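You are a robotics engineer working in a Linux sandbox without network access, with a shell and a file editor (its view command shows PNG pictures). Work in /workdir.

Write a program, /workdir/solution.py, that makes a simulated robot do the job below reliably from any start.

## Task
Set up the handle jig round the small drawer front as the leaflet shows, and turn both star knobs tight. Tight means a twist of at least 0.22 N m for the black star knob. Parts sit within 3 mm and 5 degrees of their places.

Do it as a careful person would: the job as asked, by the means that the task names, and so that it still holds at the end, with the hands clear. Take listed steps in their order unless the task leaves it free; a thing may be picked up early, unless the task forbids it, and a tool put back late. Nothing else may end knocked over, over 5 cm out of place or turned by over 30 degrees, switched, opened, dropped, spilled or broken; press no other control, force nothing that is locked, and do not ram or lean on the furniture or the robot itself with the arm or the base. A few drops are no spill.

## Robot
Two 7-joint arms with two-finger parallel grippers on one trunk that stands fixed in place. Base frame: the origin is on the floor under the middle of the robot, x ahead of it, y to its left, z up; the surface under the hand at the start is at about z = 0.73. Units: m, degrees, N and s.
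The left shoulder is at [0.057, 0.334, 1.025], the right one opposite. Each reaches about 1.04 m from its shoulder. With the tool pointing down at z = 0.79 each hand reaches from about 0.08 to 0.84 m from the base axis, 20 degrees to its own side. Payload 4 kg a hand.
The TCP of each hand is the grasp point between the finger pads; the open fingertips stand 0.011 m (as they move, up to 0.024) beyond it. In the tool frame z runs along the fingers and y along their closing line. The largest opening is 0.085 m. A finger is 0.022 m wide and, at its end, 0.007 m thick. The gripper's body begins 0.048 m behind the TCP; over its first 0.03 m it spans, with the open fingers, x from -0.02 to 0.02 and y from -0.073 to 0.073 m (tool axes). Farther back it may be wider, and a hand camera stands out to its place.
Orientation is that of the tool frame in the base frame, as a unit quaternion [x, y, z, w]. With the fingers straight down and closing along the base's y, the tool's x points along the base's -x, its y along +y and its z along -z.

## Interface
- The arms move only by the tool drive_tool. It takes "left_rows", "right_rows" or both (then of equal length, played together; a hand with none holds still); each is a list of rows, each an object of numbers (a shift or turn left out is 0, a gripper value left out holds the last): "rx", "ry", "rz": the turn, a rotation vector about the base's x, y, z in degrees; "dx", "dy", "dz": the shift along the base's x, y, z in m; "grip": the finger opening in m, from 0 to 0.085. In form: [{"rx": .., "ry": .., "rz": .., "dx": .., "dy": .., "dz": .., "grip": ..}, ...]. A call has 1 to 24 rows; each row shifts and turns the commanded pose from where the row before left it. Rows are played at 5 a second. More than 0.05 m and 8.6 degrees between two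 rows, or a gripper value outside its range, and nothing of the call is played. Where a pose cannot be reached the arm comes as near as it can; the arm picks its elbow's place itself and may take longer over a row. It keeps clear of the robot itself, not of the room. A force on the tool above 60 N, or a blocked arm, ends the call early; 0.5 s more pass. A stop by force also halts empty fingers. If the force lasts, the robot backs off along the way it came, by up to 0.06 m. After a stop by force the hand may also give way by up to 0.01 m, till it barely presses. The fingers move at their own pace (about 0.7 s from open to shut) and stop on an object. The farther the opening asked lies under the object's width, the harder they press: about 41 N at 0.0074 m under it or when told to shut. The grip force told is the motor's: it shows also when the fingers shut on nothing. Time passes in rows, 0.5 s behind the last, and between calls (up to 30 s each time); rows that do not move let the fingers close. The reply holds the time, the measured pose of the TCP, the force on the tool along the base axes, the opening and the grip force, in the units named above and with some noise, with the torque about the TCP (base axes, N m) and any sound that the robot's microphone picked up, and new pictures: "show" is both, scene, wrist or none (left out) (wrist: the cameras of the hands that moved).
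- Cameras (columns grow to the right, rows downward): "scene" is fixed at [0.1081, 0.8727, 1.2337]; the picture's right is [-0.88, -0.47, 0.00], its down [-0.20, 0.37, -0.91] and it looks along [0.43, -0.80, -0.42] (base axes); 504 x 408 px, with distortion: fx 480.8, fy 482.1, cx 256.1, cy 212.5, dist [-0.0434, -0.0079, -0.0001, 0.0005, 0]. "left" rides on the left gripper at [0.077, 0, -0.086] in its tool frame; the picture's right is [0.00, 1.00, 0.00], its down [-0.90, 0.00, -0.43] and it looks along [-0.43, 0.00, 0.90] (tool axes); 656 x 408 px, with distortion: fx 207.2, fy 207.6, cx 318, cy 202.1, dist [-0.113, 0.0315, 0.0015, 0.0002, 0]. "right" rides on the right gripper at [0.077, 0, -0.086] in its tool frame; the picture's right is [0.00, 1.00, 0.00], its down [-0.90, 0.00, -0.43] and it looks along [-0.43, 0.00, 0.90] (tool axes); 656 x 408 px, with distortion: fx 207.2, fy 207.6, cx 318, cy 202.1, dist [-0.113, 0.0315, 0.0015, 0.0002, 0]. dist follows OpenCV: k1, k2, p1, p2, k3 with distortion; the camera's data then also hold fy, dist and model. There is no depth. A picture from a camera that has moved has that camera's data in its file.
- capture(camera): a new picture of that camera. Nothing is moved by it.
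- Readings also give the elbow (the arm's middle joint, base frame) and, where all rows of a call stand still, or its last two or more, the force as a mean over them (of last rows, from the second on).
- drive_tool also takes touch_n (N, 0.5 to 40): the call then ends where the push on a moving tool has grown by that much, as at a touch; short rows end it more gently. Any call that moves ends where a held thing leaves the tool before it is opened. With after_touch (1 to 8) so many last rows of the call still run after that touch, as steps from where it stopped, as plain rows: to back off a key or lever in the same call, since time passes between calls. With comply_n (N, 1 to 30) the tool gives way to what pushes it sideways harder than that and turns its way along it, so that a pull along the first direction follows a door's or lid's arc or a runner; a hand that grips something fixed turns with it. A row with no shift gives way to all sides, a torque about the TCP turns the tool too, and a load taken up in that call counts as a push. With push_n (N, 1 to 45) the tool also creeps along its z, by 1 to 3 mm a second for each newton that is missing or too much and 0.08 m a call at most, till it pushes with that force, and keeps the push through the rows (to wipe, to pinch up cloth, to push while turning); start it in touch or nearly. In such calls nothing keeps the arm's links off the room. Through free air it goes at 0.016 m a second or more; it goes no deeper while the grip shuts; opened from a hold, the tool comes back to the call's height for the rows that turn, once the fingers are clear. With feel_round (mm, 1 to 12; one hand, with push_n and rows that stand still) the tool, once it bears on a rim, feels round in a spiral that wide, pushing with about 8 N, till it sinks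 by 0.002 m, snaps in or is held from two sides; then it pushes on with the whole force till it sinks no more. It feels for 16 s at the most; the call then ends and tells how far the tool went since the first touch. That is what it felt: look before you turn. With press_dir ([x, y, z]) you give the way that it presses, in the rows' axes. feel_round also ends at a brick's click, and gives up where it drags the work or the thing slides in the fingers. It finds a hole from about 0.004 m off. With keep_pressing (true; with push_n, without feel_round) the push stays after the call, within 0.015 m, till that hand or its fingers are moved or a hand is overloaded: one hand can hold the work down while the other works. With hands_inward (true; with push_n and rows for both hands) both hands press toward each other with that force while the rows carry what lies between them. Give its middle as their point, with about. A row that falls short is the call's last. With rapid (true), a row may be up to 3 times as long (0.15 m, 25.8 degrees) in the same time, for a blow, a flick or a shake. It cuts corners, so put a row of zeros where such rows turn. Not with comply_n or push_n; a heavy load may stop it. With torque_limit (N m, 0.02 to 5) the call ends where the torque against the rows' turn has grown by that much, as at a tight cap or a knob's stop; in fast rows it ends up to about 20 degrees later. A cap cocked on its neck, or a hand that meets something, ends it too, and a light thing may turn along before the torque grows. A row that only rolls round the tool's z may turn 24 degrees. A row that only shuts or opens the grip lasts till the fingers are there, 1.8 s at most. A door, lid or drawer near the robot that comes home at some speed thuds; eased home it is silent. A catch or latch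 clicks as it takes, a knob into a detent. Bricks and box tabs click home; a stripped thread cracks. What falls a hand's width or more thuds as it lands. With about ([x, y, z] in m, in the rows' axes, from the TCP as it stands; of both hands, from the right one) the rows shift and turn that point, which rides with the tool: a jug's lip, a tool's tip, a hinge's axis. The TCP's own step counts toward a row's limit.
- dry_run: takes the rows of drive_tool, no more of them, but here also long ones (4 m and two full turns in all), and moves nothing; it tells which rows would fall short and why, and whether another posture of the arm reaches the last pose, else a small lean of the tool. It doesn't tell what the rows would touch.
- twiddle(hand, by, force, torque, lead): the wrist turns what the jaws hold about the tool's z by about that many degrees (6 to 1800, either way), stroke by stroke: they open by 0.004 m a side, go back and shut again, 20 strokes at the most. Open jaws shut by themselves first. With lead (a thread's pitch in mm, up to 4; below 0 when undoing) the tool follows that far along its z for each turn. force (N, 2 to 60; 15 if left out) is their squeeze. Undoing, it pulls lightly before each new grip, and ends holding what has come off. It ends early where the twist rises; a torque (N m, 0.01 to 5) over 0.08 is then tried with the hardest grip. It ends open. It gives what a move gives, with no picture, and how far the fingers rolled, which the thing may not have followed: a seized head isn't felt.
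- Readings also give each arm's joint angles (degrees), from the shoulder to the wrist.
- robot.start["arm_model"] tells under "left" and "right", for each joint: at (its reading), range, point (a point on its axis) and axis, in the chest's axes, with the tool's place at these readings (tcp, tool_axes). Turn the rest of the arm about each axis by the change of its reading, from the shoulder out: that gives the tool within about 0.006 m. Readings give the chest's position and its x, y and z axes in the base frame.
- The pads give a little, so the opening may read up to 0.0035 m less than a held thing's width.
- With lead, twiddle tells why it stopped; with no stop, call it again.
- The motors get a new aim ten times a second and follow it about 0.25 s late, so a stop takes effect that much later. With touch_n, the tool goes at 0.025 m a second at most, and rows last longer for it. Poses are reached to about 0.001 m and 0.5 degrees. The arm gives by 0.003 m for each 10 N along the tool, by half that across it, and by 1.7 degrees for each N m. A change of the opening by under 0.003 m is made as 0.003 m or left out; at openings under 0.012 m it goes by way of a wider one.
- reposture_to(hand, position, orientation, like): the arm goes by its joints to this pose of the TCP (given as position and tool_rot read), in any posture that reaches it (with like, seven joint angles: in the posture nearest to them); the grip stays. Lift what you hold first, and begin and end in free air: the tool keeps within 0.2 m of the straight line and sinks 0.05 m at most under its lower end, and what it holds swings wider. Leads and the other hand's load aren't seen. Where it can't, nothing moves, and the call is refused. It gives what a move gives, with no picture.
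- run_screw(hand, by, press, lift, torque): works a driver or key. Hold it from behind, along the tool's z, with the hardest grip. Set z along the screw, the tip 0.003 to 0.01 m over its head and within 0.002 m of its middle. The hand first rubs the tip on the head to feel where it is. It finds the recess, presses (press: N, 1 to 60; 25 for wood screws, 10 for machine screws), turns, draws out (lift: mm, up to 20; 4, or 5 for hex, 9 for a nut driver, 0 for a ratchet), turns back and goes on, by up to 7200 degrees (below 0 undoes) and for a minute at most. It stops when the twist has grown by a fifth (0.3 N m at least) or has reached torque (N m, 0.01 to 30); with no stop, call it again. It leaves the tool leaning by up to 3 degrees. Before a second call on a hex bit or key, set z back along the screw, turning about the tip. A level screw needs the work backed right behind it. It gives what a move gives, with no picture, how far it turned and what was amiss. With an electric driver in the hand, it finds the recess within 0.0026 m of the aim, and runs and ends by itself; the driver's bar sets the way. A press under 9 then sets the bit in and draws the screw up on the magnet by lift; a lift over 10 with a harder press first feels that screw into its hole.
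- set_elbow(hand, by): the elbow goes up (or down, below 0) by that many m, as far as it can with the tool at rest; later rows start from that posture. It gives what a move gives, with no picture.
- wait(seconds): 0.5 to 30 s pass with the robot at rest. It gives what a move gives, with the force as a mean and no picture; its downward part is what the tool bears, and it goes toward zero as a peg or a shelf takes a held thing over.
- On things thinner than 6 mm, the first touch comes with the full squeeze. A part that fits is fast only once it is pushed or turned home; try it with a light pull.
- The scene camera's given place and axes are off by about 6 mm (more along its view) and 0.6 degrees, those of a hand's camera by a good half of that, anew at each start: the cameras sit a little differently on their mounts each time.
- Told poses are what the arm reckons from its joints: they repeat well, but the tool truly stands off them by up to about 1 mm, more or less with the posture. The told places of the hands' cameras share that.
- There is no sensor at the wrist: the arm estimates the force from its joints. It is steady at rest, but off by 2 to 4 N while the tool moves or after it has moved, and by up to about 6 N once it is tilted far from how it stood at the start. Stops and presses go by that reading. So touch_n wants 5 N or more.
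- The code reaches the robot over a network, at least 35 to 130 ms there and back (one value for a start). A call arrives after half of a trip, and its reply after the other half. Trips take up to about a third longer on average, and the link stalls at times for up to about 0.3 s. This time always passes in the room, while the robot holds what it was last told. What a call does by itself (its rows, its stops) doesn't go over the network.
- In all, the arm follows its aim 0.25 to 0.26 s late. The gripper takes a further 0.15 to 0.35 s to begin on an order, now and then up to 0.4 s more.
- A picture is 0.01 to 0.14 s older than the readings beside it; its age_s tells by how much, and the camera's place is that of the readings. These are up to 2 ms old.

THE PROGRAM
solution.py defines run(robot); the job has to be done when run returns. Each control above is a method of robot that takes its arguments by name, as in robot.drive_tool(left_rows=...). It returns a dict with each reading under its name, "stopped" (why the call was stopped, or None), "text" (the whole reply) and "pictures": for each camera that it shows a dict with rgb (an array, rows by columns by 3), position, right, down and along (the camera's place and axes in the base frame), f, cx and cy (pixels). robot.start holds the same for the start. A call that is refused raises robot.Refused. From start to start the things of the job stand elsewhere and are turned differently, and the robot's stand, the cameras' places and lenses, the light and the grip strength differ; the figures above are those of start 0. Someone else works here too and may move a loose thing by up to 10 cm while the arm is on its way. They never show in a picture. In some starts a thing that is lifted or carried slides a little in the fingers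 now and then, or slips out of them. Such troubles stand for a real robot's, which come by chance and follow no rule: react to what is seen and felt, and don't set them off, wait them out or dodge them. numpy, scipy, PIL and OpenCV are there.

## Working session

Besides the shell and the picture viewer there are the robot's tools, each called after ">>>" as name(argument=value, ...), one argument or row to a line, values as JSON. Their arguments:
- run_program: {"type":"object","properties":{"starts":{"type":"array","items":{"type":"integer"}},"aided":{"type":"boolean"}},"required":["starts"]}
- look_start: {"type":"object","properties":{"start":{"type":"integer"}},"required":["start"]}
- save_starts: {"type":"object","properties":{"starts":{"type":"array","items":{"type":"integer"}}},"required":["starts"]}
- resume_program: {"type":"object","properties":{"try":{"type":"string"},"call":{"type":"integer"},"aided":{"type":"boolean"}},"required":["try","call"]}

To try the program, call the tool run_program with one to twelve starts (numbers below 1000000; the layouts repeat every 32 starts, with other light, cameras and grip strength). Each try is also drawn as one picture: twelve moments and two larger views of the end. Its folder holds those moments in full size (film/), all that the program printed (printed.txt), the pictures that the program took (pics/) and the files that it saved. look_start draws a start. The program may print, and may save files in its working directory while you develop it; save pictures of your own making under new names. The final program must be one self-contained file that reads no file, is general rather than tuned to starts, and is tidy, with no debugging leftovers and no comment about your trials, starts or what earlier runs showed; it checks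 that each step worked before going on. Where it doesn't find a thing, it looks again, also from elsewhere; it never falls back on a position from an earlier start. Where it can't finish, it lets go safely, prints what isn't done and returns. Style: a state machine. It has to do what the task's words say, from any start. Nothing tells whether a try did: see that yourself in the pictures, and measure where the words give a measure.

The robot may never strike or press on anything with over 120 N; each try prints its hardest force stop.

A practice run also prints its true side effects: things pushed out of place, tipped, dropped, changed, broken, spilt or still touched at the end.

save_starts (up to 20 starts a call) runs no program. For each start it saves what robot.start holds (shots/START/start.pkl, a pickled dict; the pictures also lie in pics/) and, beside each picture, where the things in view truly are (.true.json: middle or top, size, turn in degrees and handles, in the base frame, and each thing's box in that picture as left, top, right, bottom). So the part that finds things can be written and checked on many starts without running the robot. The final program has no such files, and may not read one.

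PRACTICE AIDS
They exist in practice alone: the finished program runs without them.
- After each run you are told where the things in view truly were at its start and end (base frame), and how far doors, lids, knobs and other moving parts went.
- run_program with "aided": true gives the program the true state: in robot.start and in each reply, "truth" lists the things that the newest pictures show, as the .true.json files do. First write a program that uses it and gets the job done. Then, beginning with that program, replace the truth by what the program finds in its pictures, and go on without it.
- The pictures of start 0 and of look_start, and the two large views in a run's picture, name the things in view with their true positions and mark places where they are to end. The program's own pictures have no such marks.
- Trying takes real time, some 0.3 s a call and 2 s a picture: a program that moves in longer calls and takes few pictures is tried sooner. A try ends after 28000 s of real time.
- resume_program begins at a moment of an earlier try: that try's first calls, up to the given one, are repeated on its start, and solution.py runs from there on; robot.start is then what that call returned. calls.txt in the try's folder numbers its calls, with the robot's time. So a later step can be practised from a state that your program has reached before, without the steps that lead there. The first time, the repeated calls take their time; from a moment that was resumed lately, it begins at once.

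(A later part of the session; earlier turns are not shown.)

```bash
cd /workdir && show(){ echo "--- $1 $2"; sed -n "$(($2-$3)),$2p" runs/045_start$1/log.txt | grep -v plan_route | cut -c1-235; }; show 76 537 20; show 76 1007 16; show 77 221 14; show 77 1081 16; show 79 793 14
```

```text
--- 76 537
== choose @343 625s
   plan right drawer front cost 2.17 pick [ 358.1 -192.4  761.5] [  5.9   4.6 -51.8] open 56/72 goal [589.9 -40.3 763. ] [-0.1 -0.1 -0. ] slot True drop 8.0
== approach @343 626s
  344 t663 r 8  [ 357.3 -192.4  806.9] [  6.    4.2 -52.1] F[0.  1.5 2.1] g27.2 E[ 277 -349 1383]  
  345 t664 r set_elbow {'by': 0.2} [ 357.4 -192.3  806.1] [  6.    4.3 -51.7] F[-0.8  1.   2.5] g27.2 E[ 270 -326 1388]  right hand out of reach, approached as far as the arm can: row 1
  346 t666 r 2  [ 357.4 -192.3  806.1] [  6.    4.3 -51.7] F[-0.8  0.8  2.5] g72.4 E[ 270 -326 1388]  
  347 t666 r 1 {'show': 'wrist'} [ 357.4 -192.3  806.1] [  6.    4.3 -51.7] F[-0.9  0.8  2.5] g72.4 E[ 270 -326 1388]  
   > refresh True 0.82 [ 356.8 -190.9  739.1] [38.1  0.  -0. ]
   plan right drawer front cost 2.05 pick [ 358.2 -192.6  761.6] [  5.9   4.6 -51.9] open 56/72 goal [589.9 -40.3 763. ] [179.9   0.1   0. ] slot True drop 8.0
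== grasp @347 630s
  348 t668 r 1  [ 357.5 -192.3  806.3] [  5.8   4.7 -52.2] F[-0.3  0.7  2.1] g72.4 E[ 270 -324 1389]  
  349 t671 r 12 {'touch_n': 7.0} [ 357.7 -191.7  760.6] [  5.8   4.6 -52.1] F[-1.3  1.3  2.6] g72.4 E[ 311 -310 1360]  
  350 t672 r 2  [ 357.7 -191.7  760.7] [  5.8   4.6 -52.1] F[-1.   0.9  2.4] g56.0 E[ 311 -310 1360]  
  351 t674 r 7 {'touch_n': 20} [ 358.  -191.4  783.5] [  5.6   4.5 -52.1] F[ 1.1 -0.2  2.6] g42.4 E[ 291 -317 1376] stopped in row 6 (right hand): the held thing left the tool; the commanded pose is now the measured one stopped in row 
== recover @351 632s
  352 t676 r wait {'seconds': 1.5} [ 358.  -191.4  783.5] [  5.6   4.5 -52.1] F[ 1.1 -0.4  2.5] g0.0 E[ 291 -317 1376]  
  353 t678 r 2  [ 358.  -191.4  783.5] [  5.6   4.5 -52.1] F[ 1.1 -0.3  2.6] g68.0 E[ 291 -317 1376]  
  354 t679 r 4  [ 357.5 -191.5  828.6] [  5.6   4.5 -52.1] F[0.4 0.6 1.4] g68.0 E[ 251 -332 1400]  
!! The drawer front was not held as it should be.
--- 76 1007
  665 t1247 r 2  [ 380.  -360.5 1019.8] [  0.2  -0.1 -90.2] F[ 1.1 -0.8  2.1] g36.4 E[  88 -338 1444]  
  666 t1251 r 14  [500.2 110.4 813. ] [ -0.2  -0.2 -20.9] F[ 1.5 -0.8  1.7] g36.4 E[ 347 -129 1257]  
  667 t1251 r 1 {'show': 'wrist'} [500.1 110.3 813. ] [ -0.2  -0.3 -21. ] F[ 1.4 -0.8  1.4] g36.4 E[ 347 -129 1257]  
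   > refresh True 0.78 [506.5 107.2 741.5] [ 0. -0. -0.]
   plan right silver bush cost 1.12 pick [499.8 109.3 767.6] [ -0.   -0.  -17.7] open 20/36 goal [589.9  23.9 786. ] [-27.6   0.    0.1] slot True drop 0.0
== grasp @667 990s
  668 t1253 r 1  [500.3 109.  812.1] [ -0.   -0.2 -17.6] F[0.2 1.7 1.7] g36.4 E[ 349 -131 1257]  
  669 t1256 r 12 {'touch_n': 7.0} [499.8 109.7 768.3] [ -0.1  -0.2 -17.6] F[ 0.  -1.9  1. ] g36.4 E[ 358 -122 1237]  
  670 t1257 r 2  [499.8 109.7 768.4] [ -0.1  -0.2 -17.6] F[ 0.1 -1.8  1.2] g20.9 E[ 359 -123 1237]  
  671 t1259 r 7 {'touch_n': 20} [500.4 109.2 796.7] [ -0.1  -0.3 -17.6] F[-1.5  0.6  0.4] g0.0 E[ 353 -129 1250] stopped in row 7 (right hand): the held thing left the tool; the commanded pose is now the measured one stopped in row 7 (
== recover @671 993s
  672 t1261 r wait {'seconds': 1.5} [500.5 109.2 796.7] [ -0.1  -0.2 -17.6] F[-1.3  0.3  0.3] g0.0 E[ 353 -129 1250]  
  673 t1263 r 2  [500.5 109.2 796.6] [ -0.1  -0.2 -17.6] F[-1.2  0.3  0.3] g32.8 E[ 353 -129 1250]  
  674 t1264 r 4  [500.5 109.1 841.3] [ -0.   -0.2 -17.6] F[-1.2  1.2  2.8] g32.8 E[ 342 -137 1269]  
!! The silver bush was not held as it should be.
--- 77 221
  139 t255 l 1  [377.5 325.7 820.1] [  4.7   6.3 142.5] F[-0.7  0.9 -0.3] g35.5 E[ 252  304 1398]  
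  140 t258 l 12 {'touch_n': 7.0} [377.5 325.5 774.3] [  4.6   6.2 142.5] F[ 0.7  0.4 -0.3] g35.5 E[ 293  298 1373]  
  141 t259 l 2  [377.3 325.6 774.3] [  4.4   5.9 142.5] F[0.5 0.5 0. ] g19.6 E[ 292  302 1374]  
  142 t261 l 7 {'touch_n': 20} [377.8 325.5 804.2] [  4.6   6.1 142.5] F[-0.1  0.8 -2.1] g19.6 E[ 266  303 1391]  
  143 t262 l 1 {'show': 'wrist'} [377.5 325.3 804.1] [  4.7   6.1 142.5] F[-0.2  0.7 -2.2] g19.6 E[ 266  303 1391]  
   > fit_held brass dog 0.71 moved [-1.3  0.3 -0.4] [-0.   0.1 -0.1] at [374.5 327.  776.1] [142.4  -0.3   0.1]
== carry @143 367s
  144 t263 l 12  [442.1 273.4 829.4] [  5.6   4.4 127.5] F[ 1.4  0.6 -1. ] g0.0 E[ 275  282 1383] stopped in row 5 (left hand): the held thing left the tool; the commanded pose is now the measured one stopped in row 5 (left hand): the 
== recover @144 367s
  145 t265 l wait {'seconds': 1.5} [442.1 273.4 829.4] [  5.5   4.2 127.7] F[ 0.9  0.7 -0.5] g0.0 E[ 274  283 1384]  
  146 t267 l 2  [442.1 273.4 829.4] [  5.5   4.2 127.7] F[ 1.   0.7 -0.6] g32.0 E[ 274  283 1384]  
  147 t268 l 4  [442.  273.1 874.6] [  5.5   4.2 127.7] F[-0.6  0.  -0.5] g32.0 E[ 244  291 1401]  
!! The brass dog was not held as it should be.
--- 77 1081
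  696 t1221 r 2  [ 379.6 -359.5 1019.6] [  0.   -0.2 -89.8] F[-0.6 -1.5 -2.3] g54.4 E[  86 -336 1444]  
  697 t1224 r 12  [ 724.2 -176.1  804.5] [  0.2  -0.1 -58.2] F[-1.6 -2.2 -0.6] g54.4 E[ 434 -258 1204]  
  698 t1225 r 1 {'show': 'wrist'} [ 724.  -176.5  804.8] [  0.2  -0.3 -58.2] F[-2.2 -1.7 -1.3] g54.4 E[ 433 -259 1205]  
   > refresh True 0.75 [ 723.9 -176.5  740.5] [49.5 -0.   0. ]
   plan right star knob cost 0.11 pick [ 723.9 -176.5  760.4] [  0.    0.  -58.5] open 38/54 goal [589.8 -65.7 806.4] [144.   0.   0.] slot True drop 0.0
== grasp @698 1058s
  699 t1226 r 1  [ 724.1 -176.5  805. ] [  0.2  -0.3 -58.2] F[-2.2 -1.6 -1.4] g54.4 E[ 433 -259 1205]  
  700 t1229 r 12 {'touch_n': 7.0} [ 723.5 -176.6  760.9] [  0.2  -0.3 -58.2] F[-1.  -0.5 -1. ] g54.4 E[ 441 -256 1186]  
  701 t1230 r 2  [ 723.5 -176.5  760.9] [  0.2  -0.3 -58.5] F[-1.5 -0.7 -0.8] g38.1 E[ 441 -256 1186]  
  702 t1232 r 7 {'touch_n': 20} [ 723.9 -176.2  782.9] [  0.2  -0.3 -58.5] F[-0.7 -2.6 -0.5] g0.0 E[ 436 -258 1197] stopped in row 6 (right hand): the held thing left the tool; the commanded pose is now the measured one stopped in row 
== recover @702 1061s
  703 t1234 r wait {'seconds': 1.5} [ 723.9 -176.2  782.9] [  0.2  -0.3 -58.6] F[-0.6 -3.3 -0.6] g0.0 E[ 436 -258 1197]  
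  704 t1235 r 2  [ 723.9 -176.2  783. ] [  0.2  -0.3 -58.6] F[-0.6 -3.3 -0.6] g50.0 E[ 436 -258 1197]  
  705 t1236 r 4  [ 723.7 -176.5  828.5] [  0.2  -0.3 -58.6] F[-1.3 -2.3 -2.7] g50.0 E[ 428 -261 1215]  
!! The star knob was not held as it should be.
--- 79 793
  517 t955 l 1  [459.2 235.2 812.7] [-0.  -0.2 85.2] F[ 0.8  1.  -1.7] g36.7 E[ 286  294 1378]  
  518 t958 l 12 {'touch_n': 7.0} [459.1 235.4 766.8] [-0.  -0.2 85.4] F[ 0.8  1.9 -0.4] g36.7 E[ 319  287 1354]  
  519 t959 l 2  [459.1 235.4 767. ] [-0.  -0.2 85.4] F[0.7 1.9 0. ] g20.6 E[ 319  287 1354]  
  520 t962 l 7 {'touch_n': 20} [458.9 235.4 797.6] [-0.  -0.2 85.4] F[ 1.2  1.7 -1.9] g20.6 E[ 297  293 1370]  
  521 t962 l 1 {'show': 'wrist'} [458.7 235.5 797.2] [-0.  -0.2 85.4] F[ 1.   1.5 -1.7] g20.6 E[ 297  293 1370]  
   > fit_held silver bush 0.63 moved [ 0.2 -0.1  0.2] [0. 0. 0.] at [459.  235.7 771.9] [85.4 -0.  -0.2]
== carry @521 809s
  522 t964 l 10  [548.   94.  827.7] [ 0.1  0.5 72.9] F[-0.2  2.7 -0.6] g0.0 E[ 336  227 1324] stopped in row 8 (left hand): the held thing left the tool; the commanded pose is now the measured one stopped in row 8 (left hand): the hel
== recover @522 810s
  523 t966 l wait {'seconds': 1.5} [548.   94.  827.7] [-0.1  0.3 73. ] F[0.  2.7 0. ] g0.0 E[ 336  227 1324]  
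  524 t968 l 2  [548.   94.  827.7] [-0.1  0.3 73. ] F[ 0.1  2.7 -0.1] g32.9 E[ 336  227 1324]  
  525 t970 l 4  [547.7  94.4 872.3] [-0.1  0.3 73. ] F[ 0.9  0.4 -2.2] g32.9 E[ 319  236 1343]  
!! The silver bush was not held as it should be.
```

```bash
cd /workdir && show(){ echo "--- $1 $2"; sed -n "$(($2-$3)),$2p" runs/045_start$1/log.txt | grep -v plan_route | cut -c1-235; }; show 81 841 25; show 81 1034 30; show 84 925 40; show 84 1303 55;  show 84 1429 16
```

```text
--- 81 841
     star knob 0.83 [ 785.7 -227.   740.5] [52.2 -0.   0. ]
     star knob 0.81 [ 706.6 -154.4  740.5] [39.6  0.   0. ]
     washer 0.83 [735.3 353.9 766. ] [-0.1 -0.   0. ]
     washer 0.82 [735.3 294.  766. ] [-0. -0.  0.]
     silver bush 0.64 [556.6 242.9 740.2] [102.6  89.7 -90. ]
== choose @536 813s
   plan left silver bush cost 5.31 pick [540.8 239.3 758.4] [ 1.6 -7.3 12.7] open 20/26 goal [406.  -48.  740.2] [160.  90.   0.] slot False drop 0.0
== approach @536 814s
  537 t982 l 2  [ 379.4  360.5 1020. ] [-0.3 -0.  90. ] F[ 1.4 -0.8 -0.2] g26.0 E[  88  338 1445]  
  538 t985 l 13  [541.5 238.9 802.9] [ 1.7 -7.1 12.7] F[-1.2  0.4 -2. ] g26.0 E[ 322  312 1353]  
  539 t986 l 1 {'show': 'wrist'} [541.  239.3 803.1] [ 1.7 -7.2 12.8] F[-1.2  0.3 -2.1] g26.0 E[ 322  313 1354]  
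   > refresh True 0.48 [556.4 243.8 740.2] [108.8  89.7 -90.4]
   plan left silver bush cost 5.38 pick [544.  239.5 761.9] [ 2.5 -7.1 19.2] open 20/30 goal [406.  -48.  740.2] [160.  90.   0.] slot False drop 0.0
== grasp @539 819s
  540 t988 l 2  [543.7 239.5 806.7] [ 2.5 -7.  18.9] F[ 0.1 -0.7 -2.5] g26.0 E[ 320  305 1355]  
  541 t989 l 2  [543.7 239.5 806.7] [ 2.5 -7.  19.3] F[ 0.3 -1.3 -2.7] g30.0 E[ 319  304 1355]  
  542 t992 l 12 {'touch_n': 7.0} [543.8 238.6 762. ] [ 2.5 -7.  19.3] F[ 2.6 -1.6 -0.3] g30.0 E[ 347  295 1330]  
  543 t994 l 2  [543.3 239.7 762.2] [ 2.5 -7.  19.3] F[ 1.7 -0.3 -1.5] g20.4 E[ 346  295 1331]  
  544 t995 l 7 {'touch_n': 20} [543.9 240.2 785. ] [ 2.5 -7.  19.3] F[ 0.9  0.  -2.3] g0.0 E[ 332  298 1344] stopped in row 6 (left hand): the held thing left the tool; the commanded pose is now the measured one stopped in row 6 (left 
== recover @544 823s
  545 t997 l wait {'seconds': 1.5} [544.  240.2 785. ] [ 2.5 -7.  19.3] F[ 0.9  0.  -2.3] g0.0 E[ 332  298 1344]  
  546 t999 l 2  [543.9 240.2 785.1] [ 2.5 -7.  19.3] F[ 0.9  0.  -2.3] g32.8 E[ 332  298 1344]  
  547 t1000 l 4  [544.1 239.5 830.6] [ 2.4 -7.2 19.3] F[-0.3 -0.1 -1.6] g32.8 E[ 306  309 1366]  
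!! The silver bush was not held as it should be.
--- 81 1034
== carry @672 967s
  673 t1222 l 9  [467.1  31.4 821.1] [-20.2   8.3  39.8] F[ 0.2  2.1 -0.7] g14.0 E[ 336  268 1335]  
  674 t1224 l 9  [494.3  63.3 853.3] [-40.2   1.6  81.2] F[-0.4  1.9 -1.8] g14.0 E[ 340  372 1335]  
  675 t1225 l set_elbow {'by': 0.2} [494.3  62.9 853.4] [-40.2   1.7  81. ] F[ 0.5  1.1 -1.5] g14.0 E[ 336  350 1341]  left hand out of reach, approached as far as the arm can: row 1
  676 t1226 l 2  [500.6  70.1 860.6] [-45.3  -0.   89.9] F[ 0.6  1.  -1.2] g14.0 E[ 339  374 1335]  
== hand_over @676 971s
  677 t1229 r 2  [ 381.  -358.7 1020.1] [ -0.    0.3 -89.7] F[-0.8  0.8 -0.5] g34.4 E[  91 -328 1444]  
  678 t1231 r 6  [ 414.4 -270.8  988. ] [  16.3    0.3 -114.2] F[-0.6 -0.8 -1.2] g34.4 E[ 143 -318 1436]  
  679 t1233 r 6  [ 447.3 -183.4  956. ] [  32.4    0.1 -138.6] F[ 0.3 -0.4  1.5] g34.4 E[ 208 -311 1418]  
  680 t1235 r 7  [485.3 -80.9 920. ] [  51.5    0.  -167.8] F[-0.6 -1.9 -0.6] g34.4 E[ 302 -298 1366]  
  681 t1236 r 3  [501.6 -37.  903.5] [ 59.7  -0.2 180. ] F[-1.9 -3.5  0. ] g34.4 E[ 345 -290 1331]  
  682 t1240 r 18 {'touch_n': 7.0} [501.4  24.1 867.1] [  59.7   -0.3 -179.9] F[-1.1 -2.6  1.4] g34.4 E[ 365 -257 1306]  
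  683 t1242 r 2  [501.6  23.7 867. ] [  59.7   -0.4 -180. ] F[-0.9 -4.   1.6] g20.0 E[ 364 -258 1306]  
  684 t1243 l 2  [500.6  70.5 860.8] [-45.3  -0.   89.9] F[-0.9  0.3  0.3] g24.8 E[ 340  374 1335]  
  685 t1245 l 5  [499.8 120.7 909.9] [-45.3  -0.1  89.9] F[-1.2  0.5  1. ] g24.8 E[ 299  391 1365]  
  686 t1246 l 4  [440.1 240.3 964.9] [-22.7  -0.5  90.2] F[-0.2  0.8 -0.8] g24.8 E[ 178  356 1427]  
  687 t1248 l 4  [ 380.1  360.6 1020.7] [-0.2 -0.  90.1] F[-0.8  1.  -1.2] g24.8 E[  87  338 1445]  
  688 t1250 l 2  [ 380.4  360.  1020.5] [-0.   0.2 90.1] F[ 0.   0.1 -1.6] g85.3 E[  89  339 1445]  
== carry @688 984s
  689 t1253 r 11  [545.1  10.6 850.9] [  31.1   -0.1 -133.8] F[-2.1 -1.  -0.2] g20.0 E[ 314 -188 1328]  
  690 t1255 r 11  [587.5  -2.9 834. ] [  2.4   0.2 -86.9] F[-1.5 -2.1  0.8] g18.1 E[ 317 -108 1273]  
  691 t1256 r 1  [588.8  -2.7 834.4] [  2.   -0.  -85.9] F[-1.8 -1.2  0.5] g0.0 E[ 317 -106 1271] stopped in row 1 (right hand): the held thing left the tool; the commanded pose is now the measured one stopped in row 1 (right hand): th
== recover @691 989s
  692 t1258 r wait {'seconds': 1.5} [588.8  -2.8 834.3] [  2.   -0.  -85.9] F[-1.4 -1.6  0.7] g0.0 E[ 317 -106 1271]  
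  693 t1259 r 2  [588.8  -2.8 834.3] [  2.   -0.  -85.9] F[-1.4 -1.6  0.7] g32.8 E[ 317 -106 1271]  
  694 t1261 r 4  [588.8  -2.6 879.7] [  2.   -0.  -85.9] F[-0.5 -1.7 -1.2] g32.8 E[ 309 -116 1289]  
!! The silver bush was not held as it should be.
--- 84 925
== align @579 904s
  580 t1048 l 1 {'show': 'wrist'} [590.7  23.6 833.5] [-0.   0.1 29.3] F[ 0.8 -1.6  0.2] g20.8 E[ 373  206 1277]  
   > fit_held silver bush 0.63 moved [-0.2  0.3 -1. ] [-0. -0.  0.] at [590.5  24.7 806. ] [-150.7   -0.1    0. ]
   > locate [590.8  25.4 786.4] [ 0.1 -0.  -0. ]
== insert @580 905s
  581 t1048 l 1  [591.1  24.2 831. ] [-0.   0.1 29.3] F[ 0.5 -1.2  0.6] g20.8 E[ 374  207 1276]  
  582 t1051 l 11 {'touch_n': 7.0} [590.9  24.  811.7] [-0.   0.1 29.3] F[0.  0.9 2.7] g20.8 E[ 379  204 1267]  
== release @582 908s
  583 t1053 l 2  [590.9  24.1 810.2] [-0.   0.1 29.3] F[2.4 0.2 0.5] g28.0 E[ 380  204 1267]  
  584 t1054 l 4  [590.2  24.2 855.3] [-0.   0.1 29.3] F[ 0.3 -1.7  0.4] g28.0 E[ 367  210 1285]  
  585 t1055 l 1 {'show': 'wrist'} [590.3  24.2 854.9] [-0.   0.1 29.3] F[ 0.6 -1.6  0.7] g28.0 E[ 368  209 1284]  
  586 t1056 l 2  [566.3  67.6 880.1] [-0.1 -0.  29.3] F[ 0.3 -1.2  0.6] g28.0 E[ 343  244 1324]  
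  587 t1056 l 1 {'show': 'wrist'} [566.2  67.6 880.1] [-0.   0.1 29.3] F[ 0.4 -1.4  0.8] g28.0 E[ 343  244 1324]  
   > measure silver bush 0.80 off [-0.2 -0.8 -0.4] [-0.1 -0.8 -0. ]
== choose @587 911s
   plan left silver bush cost 3.28 pick [685.2 337.  758.1] [ 21.1   7.8 110.3] open 20/36 goal [410.   49.  740.2] [-140.   90.    0.] slot False drop 0.0
== approach @587 913s
  588 t1060 l 11  [653.2 265.5 823.6] [15.3  6.  88.9] F[-1.5 -0.7  0.4] g28.0 E[ 405  244 1250]  
  589 t1062 l 4  [684.5 337.4 803.4] [ 20.9   7.8 110.5] F[ 0.   0.4 -0.2] g28.0 E[ 432  254 1202]  
  590 t1063 l 2  [684.2 336.9 803.7] [ 21.4   7.9 110.4] F[-0.1  0.5 -0.5] g36.8 E[ 434  252 1201]  
  591 t1064 l 1 {'show': 'wrist'} [684.2 336.9 803.8] [ 21.4   7.9 110.4] F[-0.3  0.4 -0.5] g36.8 E[ 434  252 1201]  
   > refresh True 0.49 [677.7 355.1 740.2] [-161.5   89.8  -90.1]
   plan left silver bush cost 3.14 pick [683.4 338.1 758.1] [ 21.3   7.2 108.6] open 20/36 goal [410.   49.  740.2] [-140.   90.    0.] slot False drop 0.0
== grasp @591 918s
  592 t1066 l 3  [683.2 338.6 803.2] [ 21.5   7.4 108.5] F[ 0.3  2.1 -0.6] g36.8 E[ 432  252 1206]  
  593 t1069 l 12 {'touch_n': 7.0} [683.8 338.5 757.8] [ 21.4   7.3 108.5] F[-0.1 -0.4  1.1] g36.8 E[ 441  251 1182]  
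  594 t1070 l 2  [683.7 338.5 757.8] [ 21.4   7.3 108.5] F[-0.2 -0.6  1.2] g21.2 E[ 441  251 1182]  
  595 t1072 l 7 {'touch_n': 20} [683.2 338.9 787.6] [ 21.4   7.3 108.5] F[ 0.4 -0.1 -0.3] g21.2 E[ 435  253 1198]  
  596 t1073 l 1 {'show': 'wrist'} [683.2 338.9 787.4] [ 21.4   7.3 108.5] F[ 0.3 -0.3 -0.2] g21.2 E[ 435  253 1198]  
   > fit_held silver bush 0.49 moved [-0.5  0.4  0.3] [-0.1  0.1 -0.3] at [677.  356.  770.1] [-171.2   89.8  -99.5]
== carry @596 923s
  597 t1078 l 19  [396.  37. 769.] [ 14.7 -17.1  40.5] F[0.7 0.8 0.8] g0.0 E[ 220   87 1329] stopped in row 19 (left hand): the held thing left the tool; the commanded pose is now the measured one stopped in row 19 (left hand): the hel
== recover @597 925s
  598 t1080 l wait {'seconds': 1.5} [396.   37.  769.1] [ 14.7 -17.1  40.5] F[0.7 0.9 0.8] g0.0 E[ 220   87 1329]  
  599 t1082 l 2  [396.   37.  769.1] [ 14.7 -17.1  40.5] F[0.6 0.9 0.8] g32.8 E[ 220   87 1329]  
  600 t1083 l 4  [395.8  37.6 814.1] [ 14.6 -17.1  40.5] F[0.4 0.5 0. ] g32.8 E[ 210  116 1355]  
!! The silver bush was not held as it should be.
--- 84 1303
   plan left washer cost 0.44 pick [734.8 255.9 786.9] [-0.  -0.  82.9] open 24/40 goal [589.9  85.6 787.7] [-115.3    0.    -0. ] slot True drop 1.6
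== approach @858 1197s
  859 t1529 l 2  [ 380.   359.8 1019.5] [-0.2  0.2 89.8] F[ 0.9 -0.4  1.8] g40.4 E[  88  340 1444]  
  860 t1532 l 11  [735.3 255.9 830.8] [ 0.   0.3 82.9] F[ 1.  -0.2  1. ] g40.4 E[ 435  301 1213]  
  861 t1533 l 1 {'show': 'wrist'} [735.2 256.1 831.5] [ 0.1  0.1 82.9] F[0.6 0.2 1. ] g40.4 E[ 434  302 1215]  
   > refresh True 0.75 [734.5 256.7 766. ] [-0. -0. -0.]
   plan left washer cost 0.45 pick [734.5 256.7 786.9] [-0.  -0.  80.1] open 24/40 goal [589.9  85.6 787.7] [64.7 -0.   0. ] slot True drop 1.6
== grasp @861 1203s
  862 t1534 l 1  [734.8 256.9 831.7] [ 0.1 -0.1 80. ] F[ 0.9 -1.   1. ] g40.4 E[ 433  304 1217]  
  863 t1537 l 12 {'touch_n': 7.0} [734.8 256.7 788. ] [ 0.1  0.1 80. ] F[1.  0.8 0. ] g40.4 E[ 442  304 1200]  
  864 t1538 l 2  [734.9 256.8 787.9] [ 0.1  0.1 80. ] F[0.9 0.8 0.1] g23.6 E[ 442  304 1200]  
  865 t1540 l 7 {'touch_n': 20} [734.8 256.6 817.9] [ 0.1 -0.1 80. ] F[ 0.3 -0.5 -0.4] g23.6 E[ 436  304 1211]  
  866 t1541 l 1 {'show': 'wrist'} [734.7 256.6 817.3] [ 0.1  0.1 80. ] F[ 0.6 -0.5 -0.4] g23.6 E[ 436  304 1211]  
   > fit_held washer 0.74 moved [-0.7  0.9  0.2] [ 0.  0. -0.] at [733.9 257.3 795.6] [80.  -0.1  0.1]
== carry @866 1208s
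  867 t1543 l 8  [591.1  84.6 831.6] [-0.1 -0.2 64.8] F[ 0.3 -0.4  0.6] g23.6 E[ 357  220 1302]  
== align @867 1209s
  868 t1544 l 1 {'show': 'wrist'} [590.8  84.3 831.1] [-0.2  0.1 64.9] F[ 0.6 -0.2  0.8] g23.6 E[ 358  221 1300]  
   > fit_held washer 0.73 moved [-0.3 -0.2 -0.1] [ 0.1 -0.  -0. ] at [590.   84.9 809.3] [64.9  0.1  0.1]
   > locate [589.7  85.6 787.7] [-0.  0.  0.]
== insert @868 1210s
  869 t1545 l 1  [590.2  85.2 827.5] [-0.1  0.2 64.9] F[ 0.3 -0.8  1. ] g23.6 E[ 358  221 1300]  
  870 t1548 l 11 {'touch_n': 7.0} [591.2  85.4 809. ] [-0.1 -0.1 64.9] F[0.2 1.7 5.1] g23.6 E[ 365  219 1292]  
== release @870 1214s
  871 t1550 l 2  [591.   85.5 809. ] [-0.1  0.1 64.9] F[ 0.6 -0.6  0.1] g30.4 E[ 366  218 1292]  
  872 t1551 l 4  [590.7  84.6 850.9] [-0.2  0.1 64.9] F[ 1.2 -1.4  1. ] g30.4 E[ 352  225 1309]  
  873 t1552 l 1 {'show': 'wrist'} [590.7  84.8 850.5] [-0.1  0.1 64.9] F[ 1.2 -1.5  0.8] g30.4 E[ 352  225 1309]  
  874 t1553 l 2  [544.9 106.  874.3] [-0.1 -0.1 64.9] F[ 1.8 -0.4  1.8] g30.4 E[ 315  245 1347]  
  875 t1553 l 1 {'show': 'wrist'} [545.1 105.9 874.6] [-0.1  0.1 64.9] F[1.3 0.1 1.8] g30.4 E[ 316  244 1348]  
   > measure washer 0.81 off [-0.  -0.5 -0.3] [ 0.2 -0.7 -0. ]
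== choose @875 1219s
   plan left washer cost 8.57 pick [711.1 169.7 779.4] [ 7.4 -1.1 81.5] open 24/40 goal [ 589.9 -164.3  787.6] [-1.7  0.   0. ] slot True drop 1.2
== approach @875 1220s
  876 t1556 l 5  [711.5 169.3 823.1] [ 7.2 -0.8 81.4] F[-0.7 -0.1  1.9] g30.4 E[ 420  227 1216]  
  877 t1557 l 2  [711.3 170.  823.8] [ 7.4 -0.9 81.5] F[-0.2  1.   1.3] g40.4 E[ 420  226 1216]  
  878 t1558 l 1 {'show': 'wrist'} [711.4 170.  823.8] [ 7.4 -0.9 81.5] F[-0.3  0.8  1.2] g40.4 E[ 420  226 1216]  
   > refresh True 0.77 [712.3 176.5 756.8] [-0. -0.  0.]
   plan left washer cost 8.55 pick [711.3 170.  779.4] [ 7.4 -1.1 81.5] open 24/40 goal [ 589.9 -164.3  787.6] [-1.7  0.   0. ] slot True drop 1.2
== grasp @878 1223s
  879 t1560 l 1  [711.4 170.  823.8] [ 7.4 -0.9 81.5] F[-0.3  0.9  1.4] g40.4 E[ 420  226 1216]  
  880 t1563 l 12 {'touch_n': 7.0} [711.4 170.1 779.4] [ 7.4 -0.9 81.5] F[-1.4 -0.1  2.4] g40.4 E[ 427  224 1198]  
  881 t1564 l 2  [711.2 170.1 779.4] [ 7.7 -1.2 81.6] F[-1.  -0.8  2.1] g31.6 E[ 426  222 1200]  
  882 t1567 l 9 {'touch_n': 7.0} [711.7 169.9 778.3] [ 7.6 -1.1 81.6] F[-1.3 -0.2  3. ] g31.6 E[ 428  223 1199] stopped in row 9 (left hand): the force on the tool changed by as much as was asked; the commanded pose now lies on the row
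  883 t1568 l 2  [711.9 169.6 779.3] [ 7.7 -1.2 81.6] F[-0.8 -0.7  3.6] g24.0 E[ 428  223 1199]  
  884 t1569 l 7 {'touch_n': 20} [711.6 169.9 788.6] [ 7.7 -1.2 81.6] F[-1.3 -0.6  2. ] g0.0 E[ 426  224 1204] stopped in row 3 (left hand): the held thing left the tool; the commanded pose is now the measured one stopped in row 3 (left
== recover @884 1227s
  885 t1571 l wait {'seconds': 1.5} [711.5 169.9 788.6] [ 7.7 -1.2 81.6] F[-1.3 -0.7  2.1] g0.0 E[ 426  224 1204]  
  886 t1573 l 2  [711.5 169.9 788.6] [ 7.7 -1.2 81.6] F[-1.2 -0.7  2.2] g36.0 E[ 426  224 1204]  
  887 t1574 l 4  [711.5 169.8 834. ] [ 7.7 -1.2 81.5] F[ 0.6 -0.8  0.3] g36.0 E[ 416  226 1222]  
!! The washer was not held as it should be.
--- 84 1429
== approach @985 1310s
  986 t1742 l 2  [ 379.7  360.3 1019.7] [-0.1 -0.2 90. ] F[ 0.3 -0.1  0.6] g40.0 E[  88  330 1445]  
  987 t1745 l 11  [716.4 166.7 823.7] [ 7.6 -0.2 87.2] F[-1.3 -0.6 -0.1] g40.0 E[ 418  197 1202]  
  988 t1745 l 1 {'show': 'wrist'} [716.2 166.8 823.9] [ 7.6 -0.4 87. ] F[-1.8 -0.5 -0.3] g40.0 E[ 416  198 1203]  
   > refresh True 0.76 [717.2 176.5 756.7] [ 0. -0. -0.]
   plan left washer cost 8.56 pick [716.2 170.  779.3] [ 7.4 -1.1 81.4] open 24/40 goal [ 589.9 -164.4  787.6] [-7.9 -0.   0. ] slot True drop 1.3
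== grasp @988 1314s
  989 t1747 l 1  [715.8 170.3 824.2] [ 7.6 -1.1 81.1] F[ 0.4 -0.8  0.4] g40.0 E[ 413  201 1212]  
  990 t1750 l 12 {'touch_n': 7.0} [715.5 170.6 779.2] [ 7.7 -1.  81.3] F[1.2 0.7 0.6] g40.0 E[ 421  198 1192]  
  991 t1751 l 2  [715.7 170.7 780.4] [ 7.6 -1.1 81.3] F[1.1 0.5 0.5] g31.2 E[ 422  198 1194]  
  992 t1754 l 9 {'touch_n': 7.0} [715.9 170.7 778.3] [ 7.7 -1.  81.3] F[0.5 0.4 1.1] g31.2 E[ 423  197 1191] stopped in row 9 (left hand): the force on the tool changed by as much as was asked; the commanded pose now lies on the row's 
  993 t1755 l 2  [717.3 170.1 782.6] [ 7.6 -1.2 81.3] F[ 0.2 -0.2  6. ] g0.0 E[ 422  198 1193]  
  994 t1757 l 2  [717.3 170.  782.6] [ 7.6 -1.2 81.3] F[ 0.2 -0.2  0.7] g40.0 E[ 422  198 1193]  
  995 t1758 l 2  [715.6 169.9 822.6] [ 7.6 -1.2 81.3] F[0.2 0.4 0.3] g40.0 E[ 414  201 1211]  
!! The fingers did not close on the washer.
```

```bash
cd /workdir && cat src/[0-9]*.py | awk '{n=length($0); if(n>120)a++; if(n>130)b++; if(n>140)c++} END{print a,b,c}'; for f in src/*.py; do awk -v f=$f 'length($0)>120{print f":"NR": "$0}' $f; done; python -m pyflakes --version; python -m black --version; python -m pycodestyle --version
```

```text
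66 11 1
src/15_kit.py:58:     def __init__(self, name, material, prisms, holes=(), rests=(0,), fold=0, flips=False, depth=0.0, drop=0.0, perch=0.0):
src/15_kit.py:80:         """The poses that look the same as this one. Those of a round thing begin with x upward, or as in another pose."""
src/15_kit.py:85:         return np.array([T @ pose(rotation=euler(360 * n / count, over)) for n in range(count) for over in (0, 180)[:1 + self.flips]])
src/15_kit.py:105: STAND = Kind('fence stand', 'wood', [Prism(rectangle(30, 150), -8.5, 8.5)], [bore(5.9, 8.5, 0, y) for y in DOWELS], fold=2)
src/15_kit.py:113: FRONT = Kind('drawer front', 'beech', [Prism(rectangle(56, 170), -9, 9)], rests=(0, 90), fold=2, flips=True, depth=6, drop=8)
src/15_kit.py:121: WASHER = Kind('washer', 'silver', [Prism(circle(12), -2, 2, 0.5)], [bore(4.8, 2)], flips=True, depth=5, drop=6, perch=34)
src/15_kit.py:122: KNOB = Kind('star knob', 'black', [Prism(circle(18.5, lobes=5, swell=1.7, corners=40), -3, 10.5, 1.5), Prism(circle(9.3), -10.5, -3)],
src/20_view.py:47:         'silver': np.maximum(near((0.17, 0.13), (0.23, 0.19), 0.085) * ramp(light, -0.55, -0.25), ramp(rgb.min(axis=2), 225.0, 240.0)),
src/20_view.py:97:                 rims = [[(x, side * y, z) for x in (-half, half) for y in (inner, outer)] for half, inner, outer, z in sections]
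src/30_fit.py:3: # ---------------------------------------------------------------------------------------------- fitting things to pictures
src/30_fit.py:115:     found = sum(np.sum(np.minimum(2 * trace.weight, trace.worth) * np.exp(-0.5 * (trace.miss / 0.8) ** 2)) for trace in traces)
src/30_fit.py:143:     """Fits the base's pose and the way that a hand's camera sits on its mount. Returns the pose as that hand sees it."""
src/30_fit.py:158:                 absorb = np.linalg.solve(trace.slope.T * weight @ trace.slope + np.eye(3) / 0.0003 ** 2, trace.slope.T * weight)
src/40_find.py:13:     """Lays one grey picture of each view on the map at a height: their mean (0..1), with near, steep views counting most."""
src/40_find.py:17:         low, high = (np.clip((eye[:2] + way * (eye[2] - z) - MAP_ORIGIN) // (4 * CELL), 0, np.array(MAP_SHAPE) // 4).astype(int)
src/40_find.py:19:         x, y = np.meshgrid(*[MAP_ORIGIN[n] + CELL * (4 * np.arange(low[n], high[n]) + 1.5) for n in (0, 1)], indexing='ij')
src/40_find.py:72:     for heading in np.linspace(0, span, int(np.ceil(span / np.clip(np.degrees(0.006 / kind.radius), 3, 20))), endpoint=False):
src/40_find.py:73:         inner = footprint(kind, pose(rotation=kind.attitude(rest, heading)), -half * CELL, (2 * half + 1,) * 2).astype(np.float32)
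src/40_find.py:86:     near = sorted((view for view in views if view.sees(point)[0]), key=lambda view: np.linalg.norm(view.camera[:3, 3] - point))
src/40_find.py:95:     """How well a pose suits the pictures, less a share if it sinks into the table or other things, or floats above them."""
src/40_find.py:166:         cells = np.clip((line[line[:, 2] < TABLE_Z + 0.15, :2] - MAP_ORIGIN) / CELL, 0, np.array(MAP_SHAPE) - 1).astype(int)
src/40_find.py:200:                 candidates += [self.examine(identify, rough.T) for support in supports for rough in self.spots(rest, support, count + 3)]
src/40_find.py:206:         for rough in sorted((rough for support in np.arange(0, 0.066, 0.008) for rough in self.spots(0, support, count + 2)),
src/40_find.py:219:     scores = [np.mean([likeness(BASE, fit(BASE, T, [view], [8, 8, 3, 1, 1, 3], reaches=(10, 6, 4, 2)), [view], ()) for view in near])
src/40_find.py:225:     """The pose of a part between the fingers, and how well it shows. slack: mm across the pads and along the fingers."""
src/40_find.py:227:     T = fit(kind, T, [view], [slack[0], 2 if loose else 0.7, slack[1], 0.3, 0.3, 8 if loose else 1], axes=view.tool[:3, :3])
src/45_bench.py:3: # ---------------------------------------------------------------------------------------------- what is known of the bench
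src/45_bench.py:15:         return [self.base] + studs + [Body(slot.kind, self.base.T @ slot.seen) for slot in self.slots if slot.seen is not None]
src/45_bench.py:48:                     self.fixtures += self.under_fence(kind) or best_of(search.resting(1), 1, [self.base] + self.loose, LIKELY)
src/45_bench.py:55:                 leaning = identify_tumbled(body.kind, body.T, in_sight(views, body.position, self.ground), self.bodies(without=body))
src/45_bench.py:63:                 if kind is STAND and body.kind is FENCE and body.upright and 0.002 < FENCE.bottom(body.T) - TABLE_Z < 0.007]
src/45_bench.py:111:         others = [body for body in self.bodies() if np.linalg.norm(body.position - apply(self.base.T, local[:3, 3])) > 0.007
src/45_bench.py:113:         guesses = [self.base.T @ local @ pose(rotation=euler(turn)) for turn in (range(0, 72, 12) if kind is KNOB else [0])]
src/45_bench.py:115:         return max(((inverse(self.base.T) @ T, likeness(kind, T, views, others)) for T in poses), key=lambda pair: pair[1])
src/45_bench.py:154:         x, y = (np.clip((world[..., n] - MAP_ORIGIN[n]) / MM + 1, 0, self.maps[0].shape[n] - 1).astype(int) for n in (0, 1))
src/50_hand.py:52:         return self.side * np.degrees(np.arctan2(-np.sum(hinge * T[..., :3, 0], -1), np.sum(hinge * T[..., :3, 1], -1))) % 360
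src/50_hand.py:65:                        (roll - 18) / 20, (342 - roll) / 20, (apart - 0.22) / 0.05, (self.elbow_room(T) - 0.04) / 0.03], axis=0)
src/50_hand.py:103:         arrived = not self.reply['stopped'] and np.linalg.norm((tool - end)[:3, 3]) < 0.006 and turn_between(tool, end) < 3
src/60_plan.py:3: # ---------------------------------------------------------------------------------------------- planning grasps and ways
src/60_plan.py:16:         for half, inner, outer, z in np.vstack([np.linspace(*pair, 3, endpoint=False) for pair in zip(sections, sections[1:])]):
src/60_plan.py:170:     """Holds across the outline that a part shows from above, however it lies: good enough to move it somewhere better."""
src/60_plan.py:176:         box = Kind('box', None, [Prism(rectangle(width, length), -height / 2, height / 2)], fold=1, depth=min(height - 1, 14))
src/60_plan.py:188:     picks, grasps, costs = (np.array([getattr(each, name) for each in holds])[hold] for name in ('pick', 'grasp', 'cost'))
src/60_plan.py:191:     costs = costs + strain(hand, places) + wrist_turn(hand, places, picks) + 0.5 * np.linalg.norm((places - picks)[:, :2, 3], axis=1)
src/60_plan.py:226:                 + (lean_of(giving @ tool) / 90) ** 2 + 20 * np.maximum(0.13 - hand.elbow_room(giving @ tool @ STAND_OFF), 0)
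src/60_plan.py:236:         if all(hand.ease(way).min() > 0.15 and relief.intrusion(way, hand_points(gap)).max() < -0.008 for hand, way in ways):
src/60_plan.py:256:             taking = Hold(taker, hold.body, grip.poses[grasp[n]], meeting @ takes[n], grip.width, gap, hold.cost + costs[n] + cost)
src/60_plan.py:291:     return [(shifted(T, np.r_[spot, TABLE_Z - kind.bottom(T)]), None) for spot in relief.free_spots(kind.radius, 5) for T in turned]
src/60_plan.py:295:     """Stops between two poses: none, or back from the far side of the table, or over a place where the wrist turns freely."""
src/60_plan.py:298:     backs = [[first, last]] + [[shifted(T, min(0.68 - T[0, 3], 0) * np.array([1, slant, 0])) for T in (first, last)] for slant in slants]
src/60_plan.py:306:     ends = [[shifted(T, max(height - T[2, 3], 0) * UP) for T in (start, end)] for height in np.r_[0, np.arange(0.78, 1.0, 0.01)]]
src/60_plan.py:308:     for stops in chain(*zip(*([[first, *middle, last] for middle in detours(hand, first, last)] for first, last in ends))):
src/70_job.py:13:     places = [(0.38, 0.36, 1.02, 90, 0), (0.50, 0.12, 1.10, 110, 0), (0.58, 0.33, 1.10, 180, 0), (0.40, 0.40, 0.92, 90, 0),
src/70_job.py:14:               (0.40, 0.25, 0.92, 90, 0), (0.40, 0.10, 0.92, 90, 0), (0.66, 0.10, 0.92, 90, 0), (0.67, 0.25, 0.92, 90, 0),
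src/70_job.py:15:               (0.72, 0.40, 0.92, 70, 0), (0.75, 0.39, 0.92, 180, 25), (0.68, 0.34, 0.92, 180, 0), (0.50, 0.25, 0.92, 180, 0),
src/70_job.py:97:         if np.linalg.norm((hand.tool - hand.home)[:3, 3]) > 0.03 and not (self.bench and self.travel(hand, hand.home, OPEN)):
src/70_job.py:122:                 hand.table_colour = np.nanmedian([table_colour(view.rgb) for view in views if view.hand is hand], axis=0)
src/70_job.py:145:         """Ways to bring a part into the jig directly or through the other hand, or to shift it to where there is room."""
src/70_job.py:150:             yield plan_handover(holds_on(hand, body, grip, relief), self.other(hand), slot_goals(self.bench, kind), relief)
src/70_job.py:152:             yield plan_carry(holds_on(hand, body, main_grip(kind), relief), table_goals(kind, nearest_rest(body), self.bench.relief()), relief)
src/70_job.py:154:             yield plan_carry(rough_holds(hand, body, relief), table_goals(kind, body.T[:3, :3], self.bench.relief()), relief)
src/70_job.py:174:                       and any(np.linalg.norm(body.position - part.position) < body.kind.radius + 0.05 for part in parts)]
src/70_job.py:179:         return self.nudge if self.plan else self.setback(f'No hand can get at the {parts[0].kind.name}.', self.survey, 5)
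src/70_job.py:353:             self.plan.goal = min(slot.kind.twins(place, like=self.plan.goal), key=lambda T: turn_between(T, self.plan.goal))
src/70_job.py:380:         return self.setback(f'The {slot.kind.name} did not go in.', self.align if self.plan.misses < 3 else self.recover)
src/70_job.py:383:         """Gives a knob a first turn, bearing lightly on it, and tries with a light pull whether its thread has taken."""
python3.13: No module named pyflakes
python3.13: No module named black
python3.13: No module named pycodestyle
```

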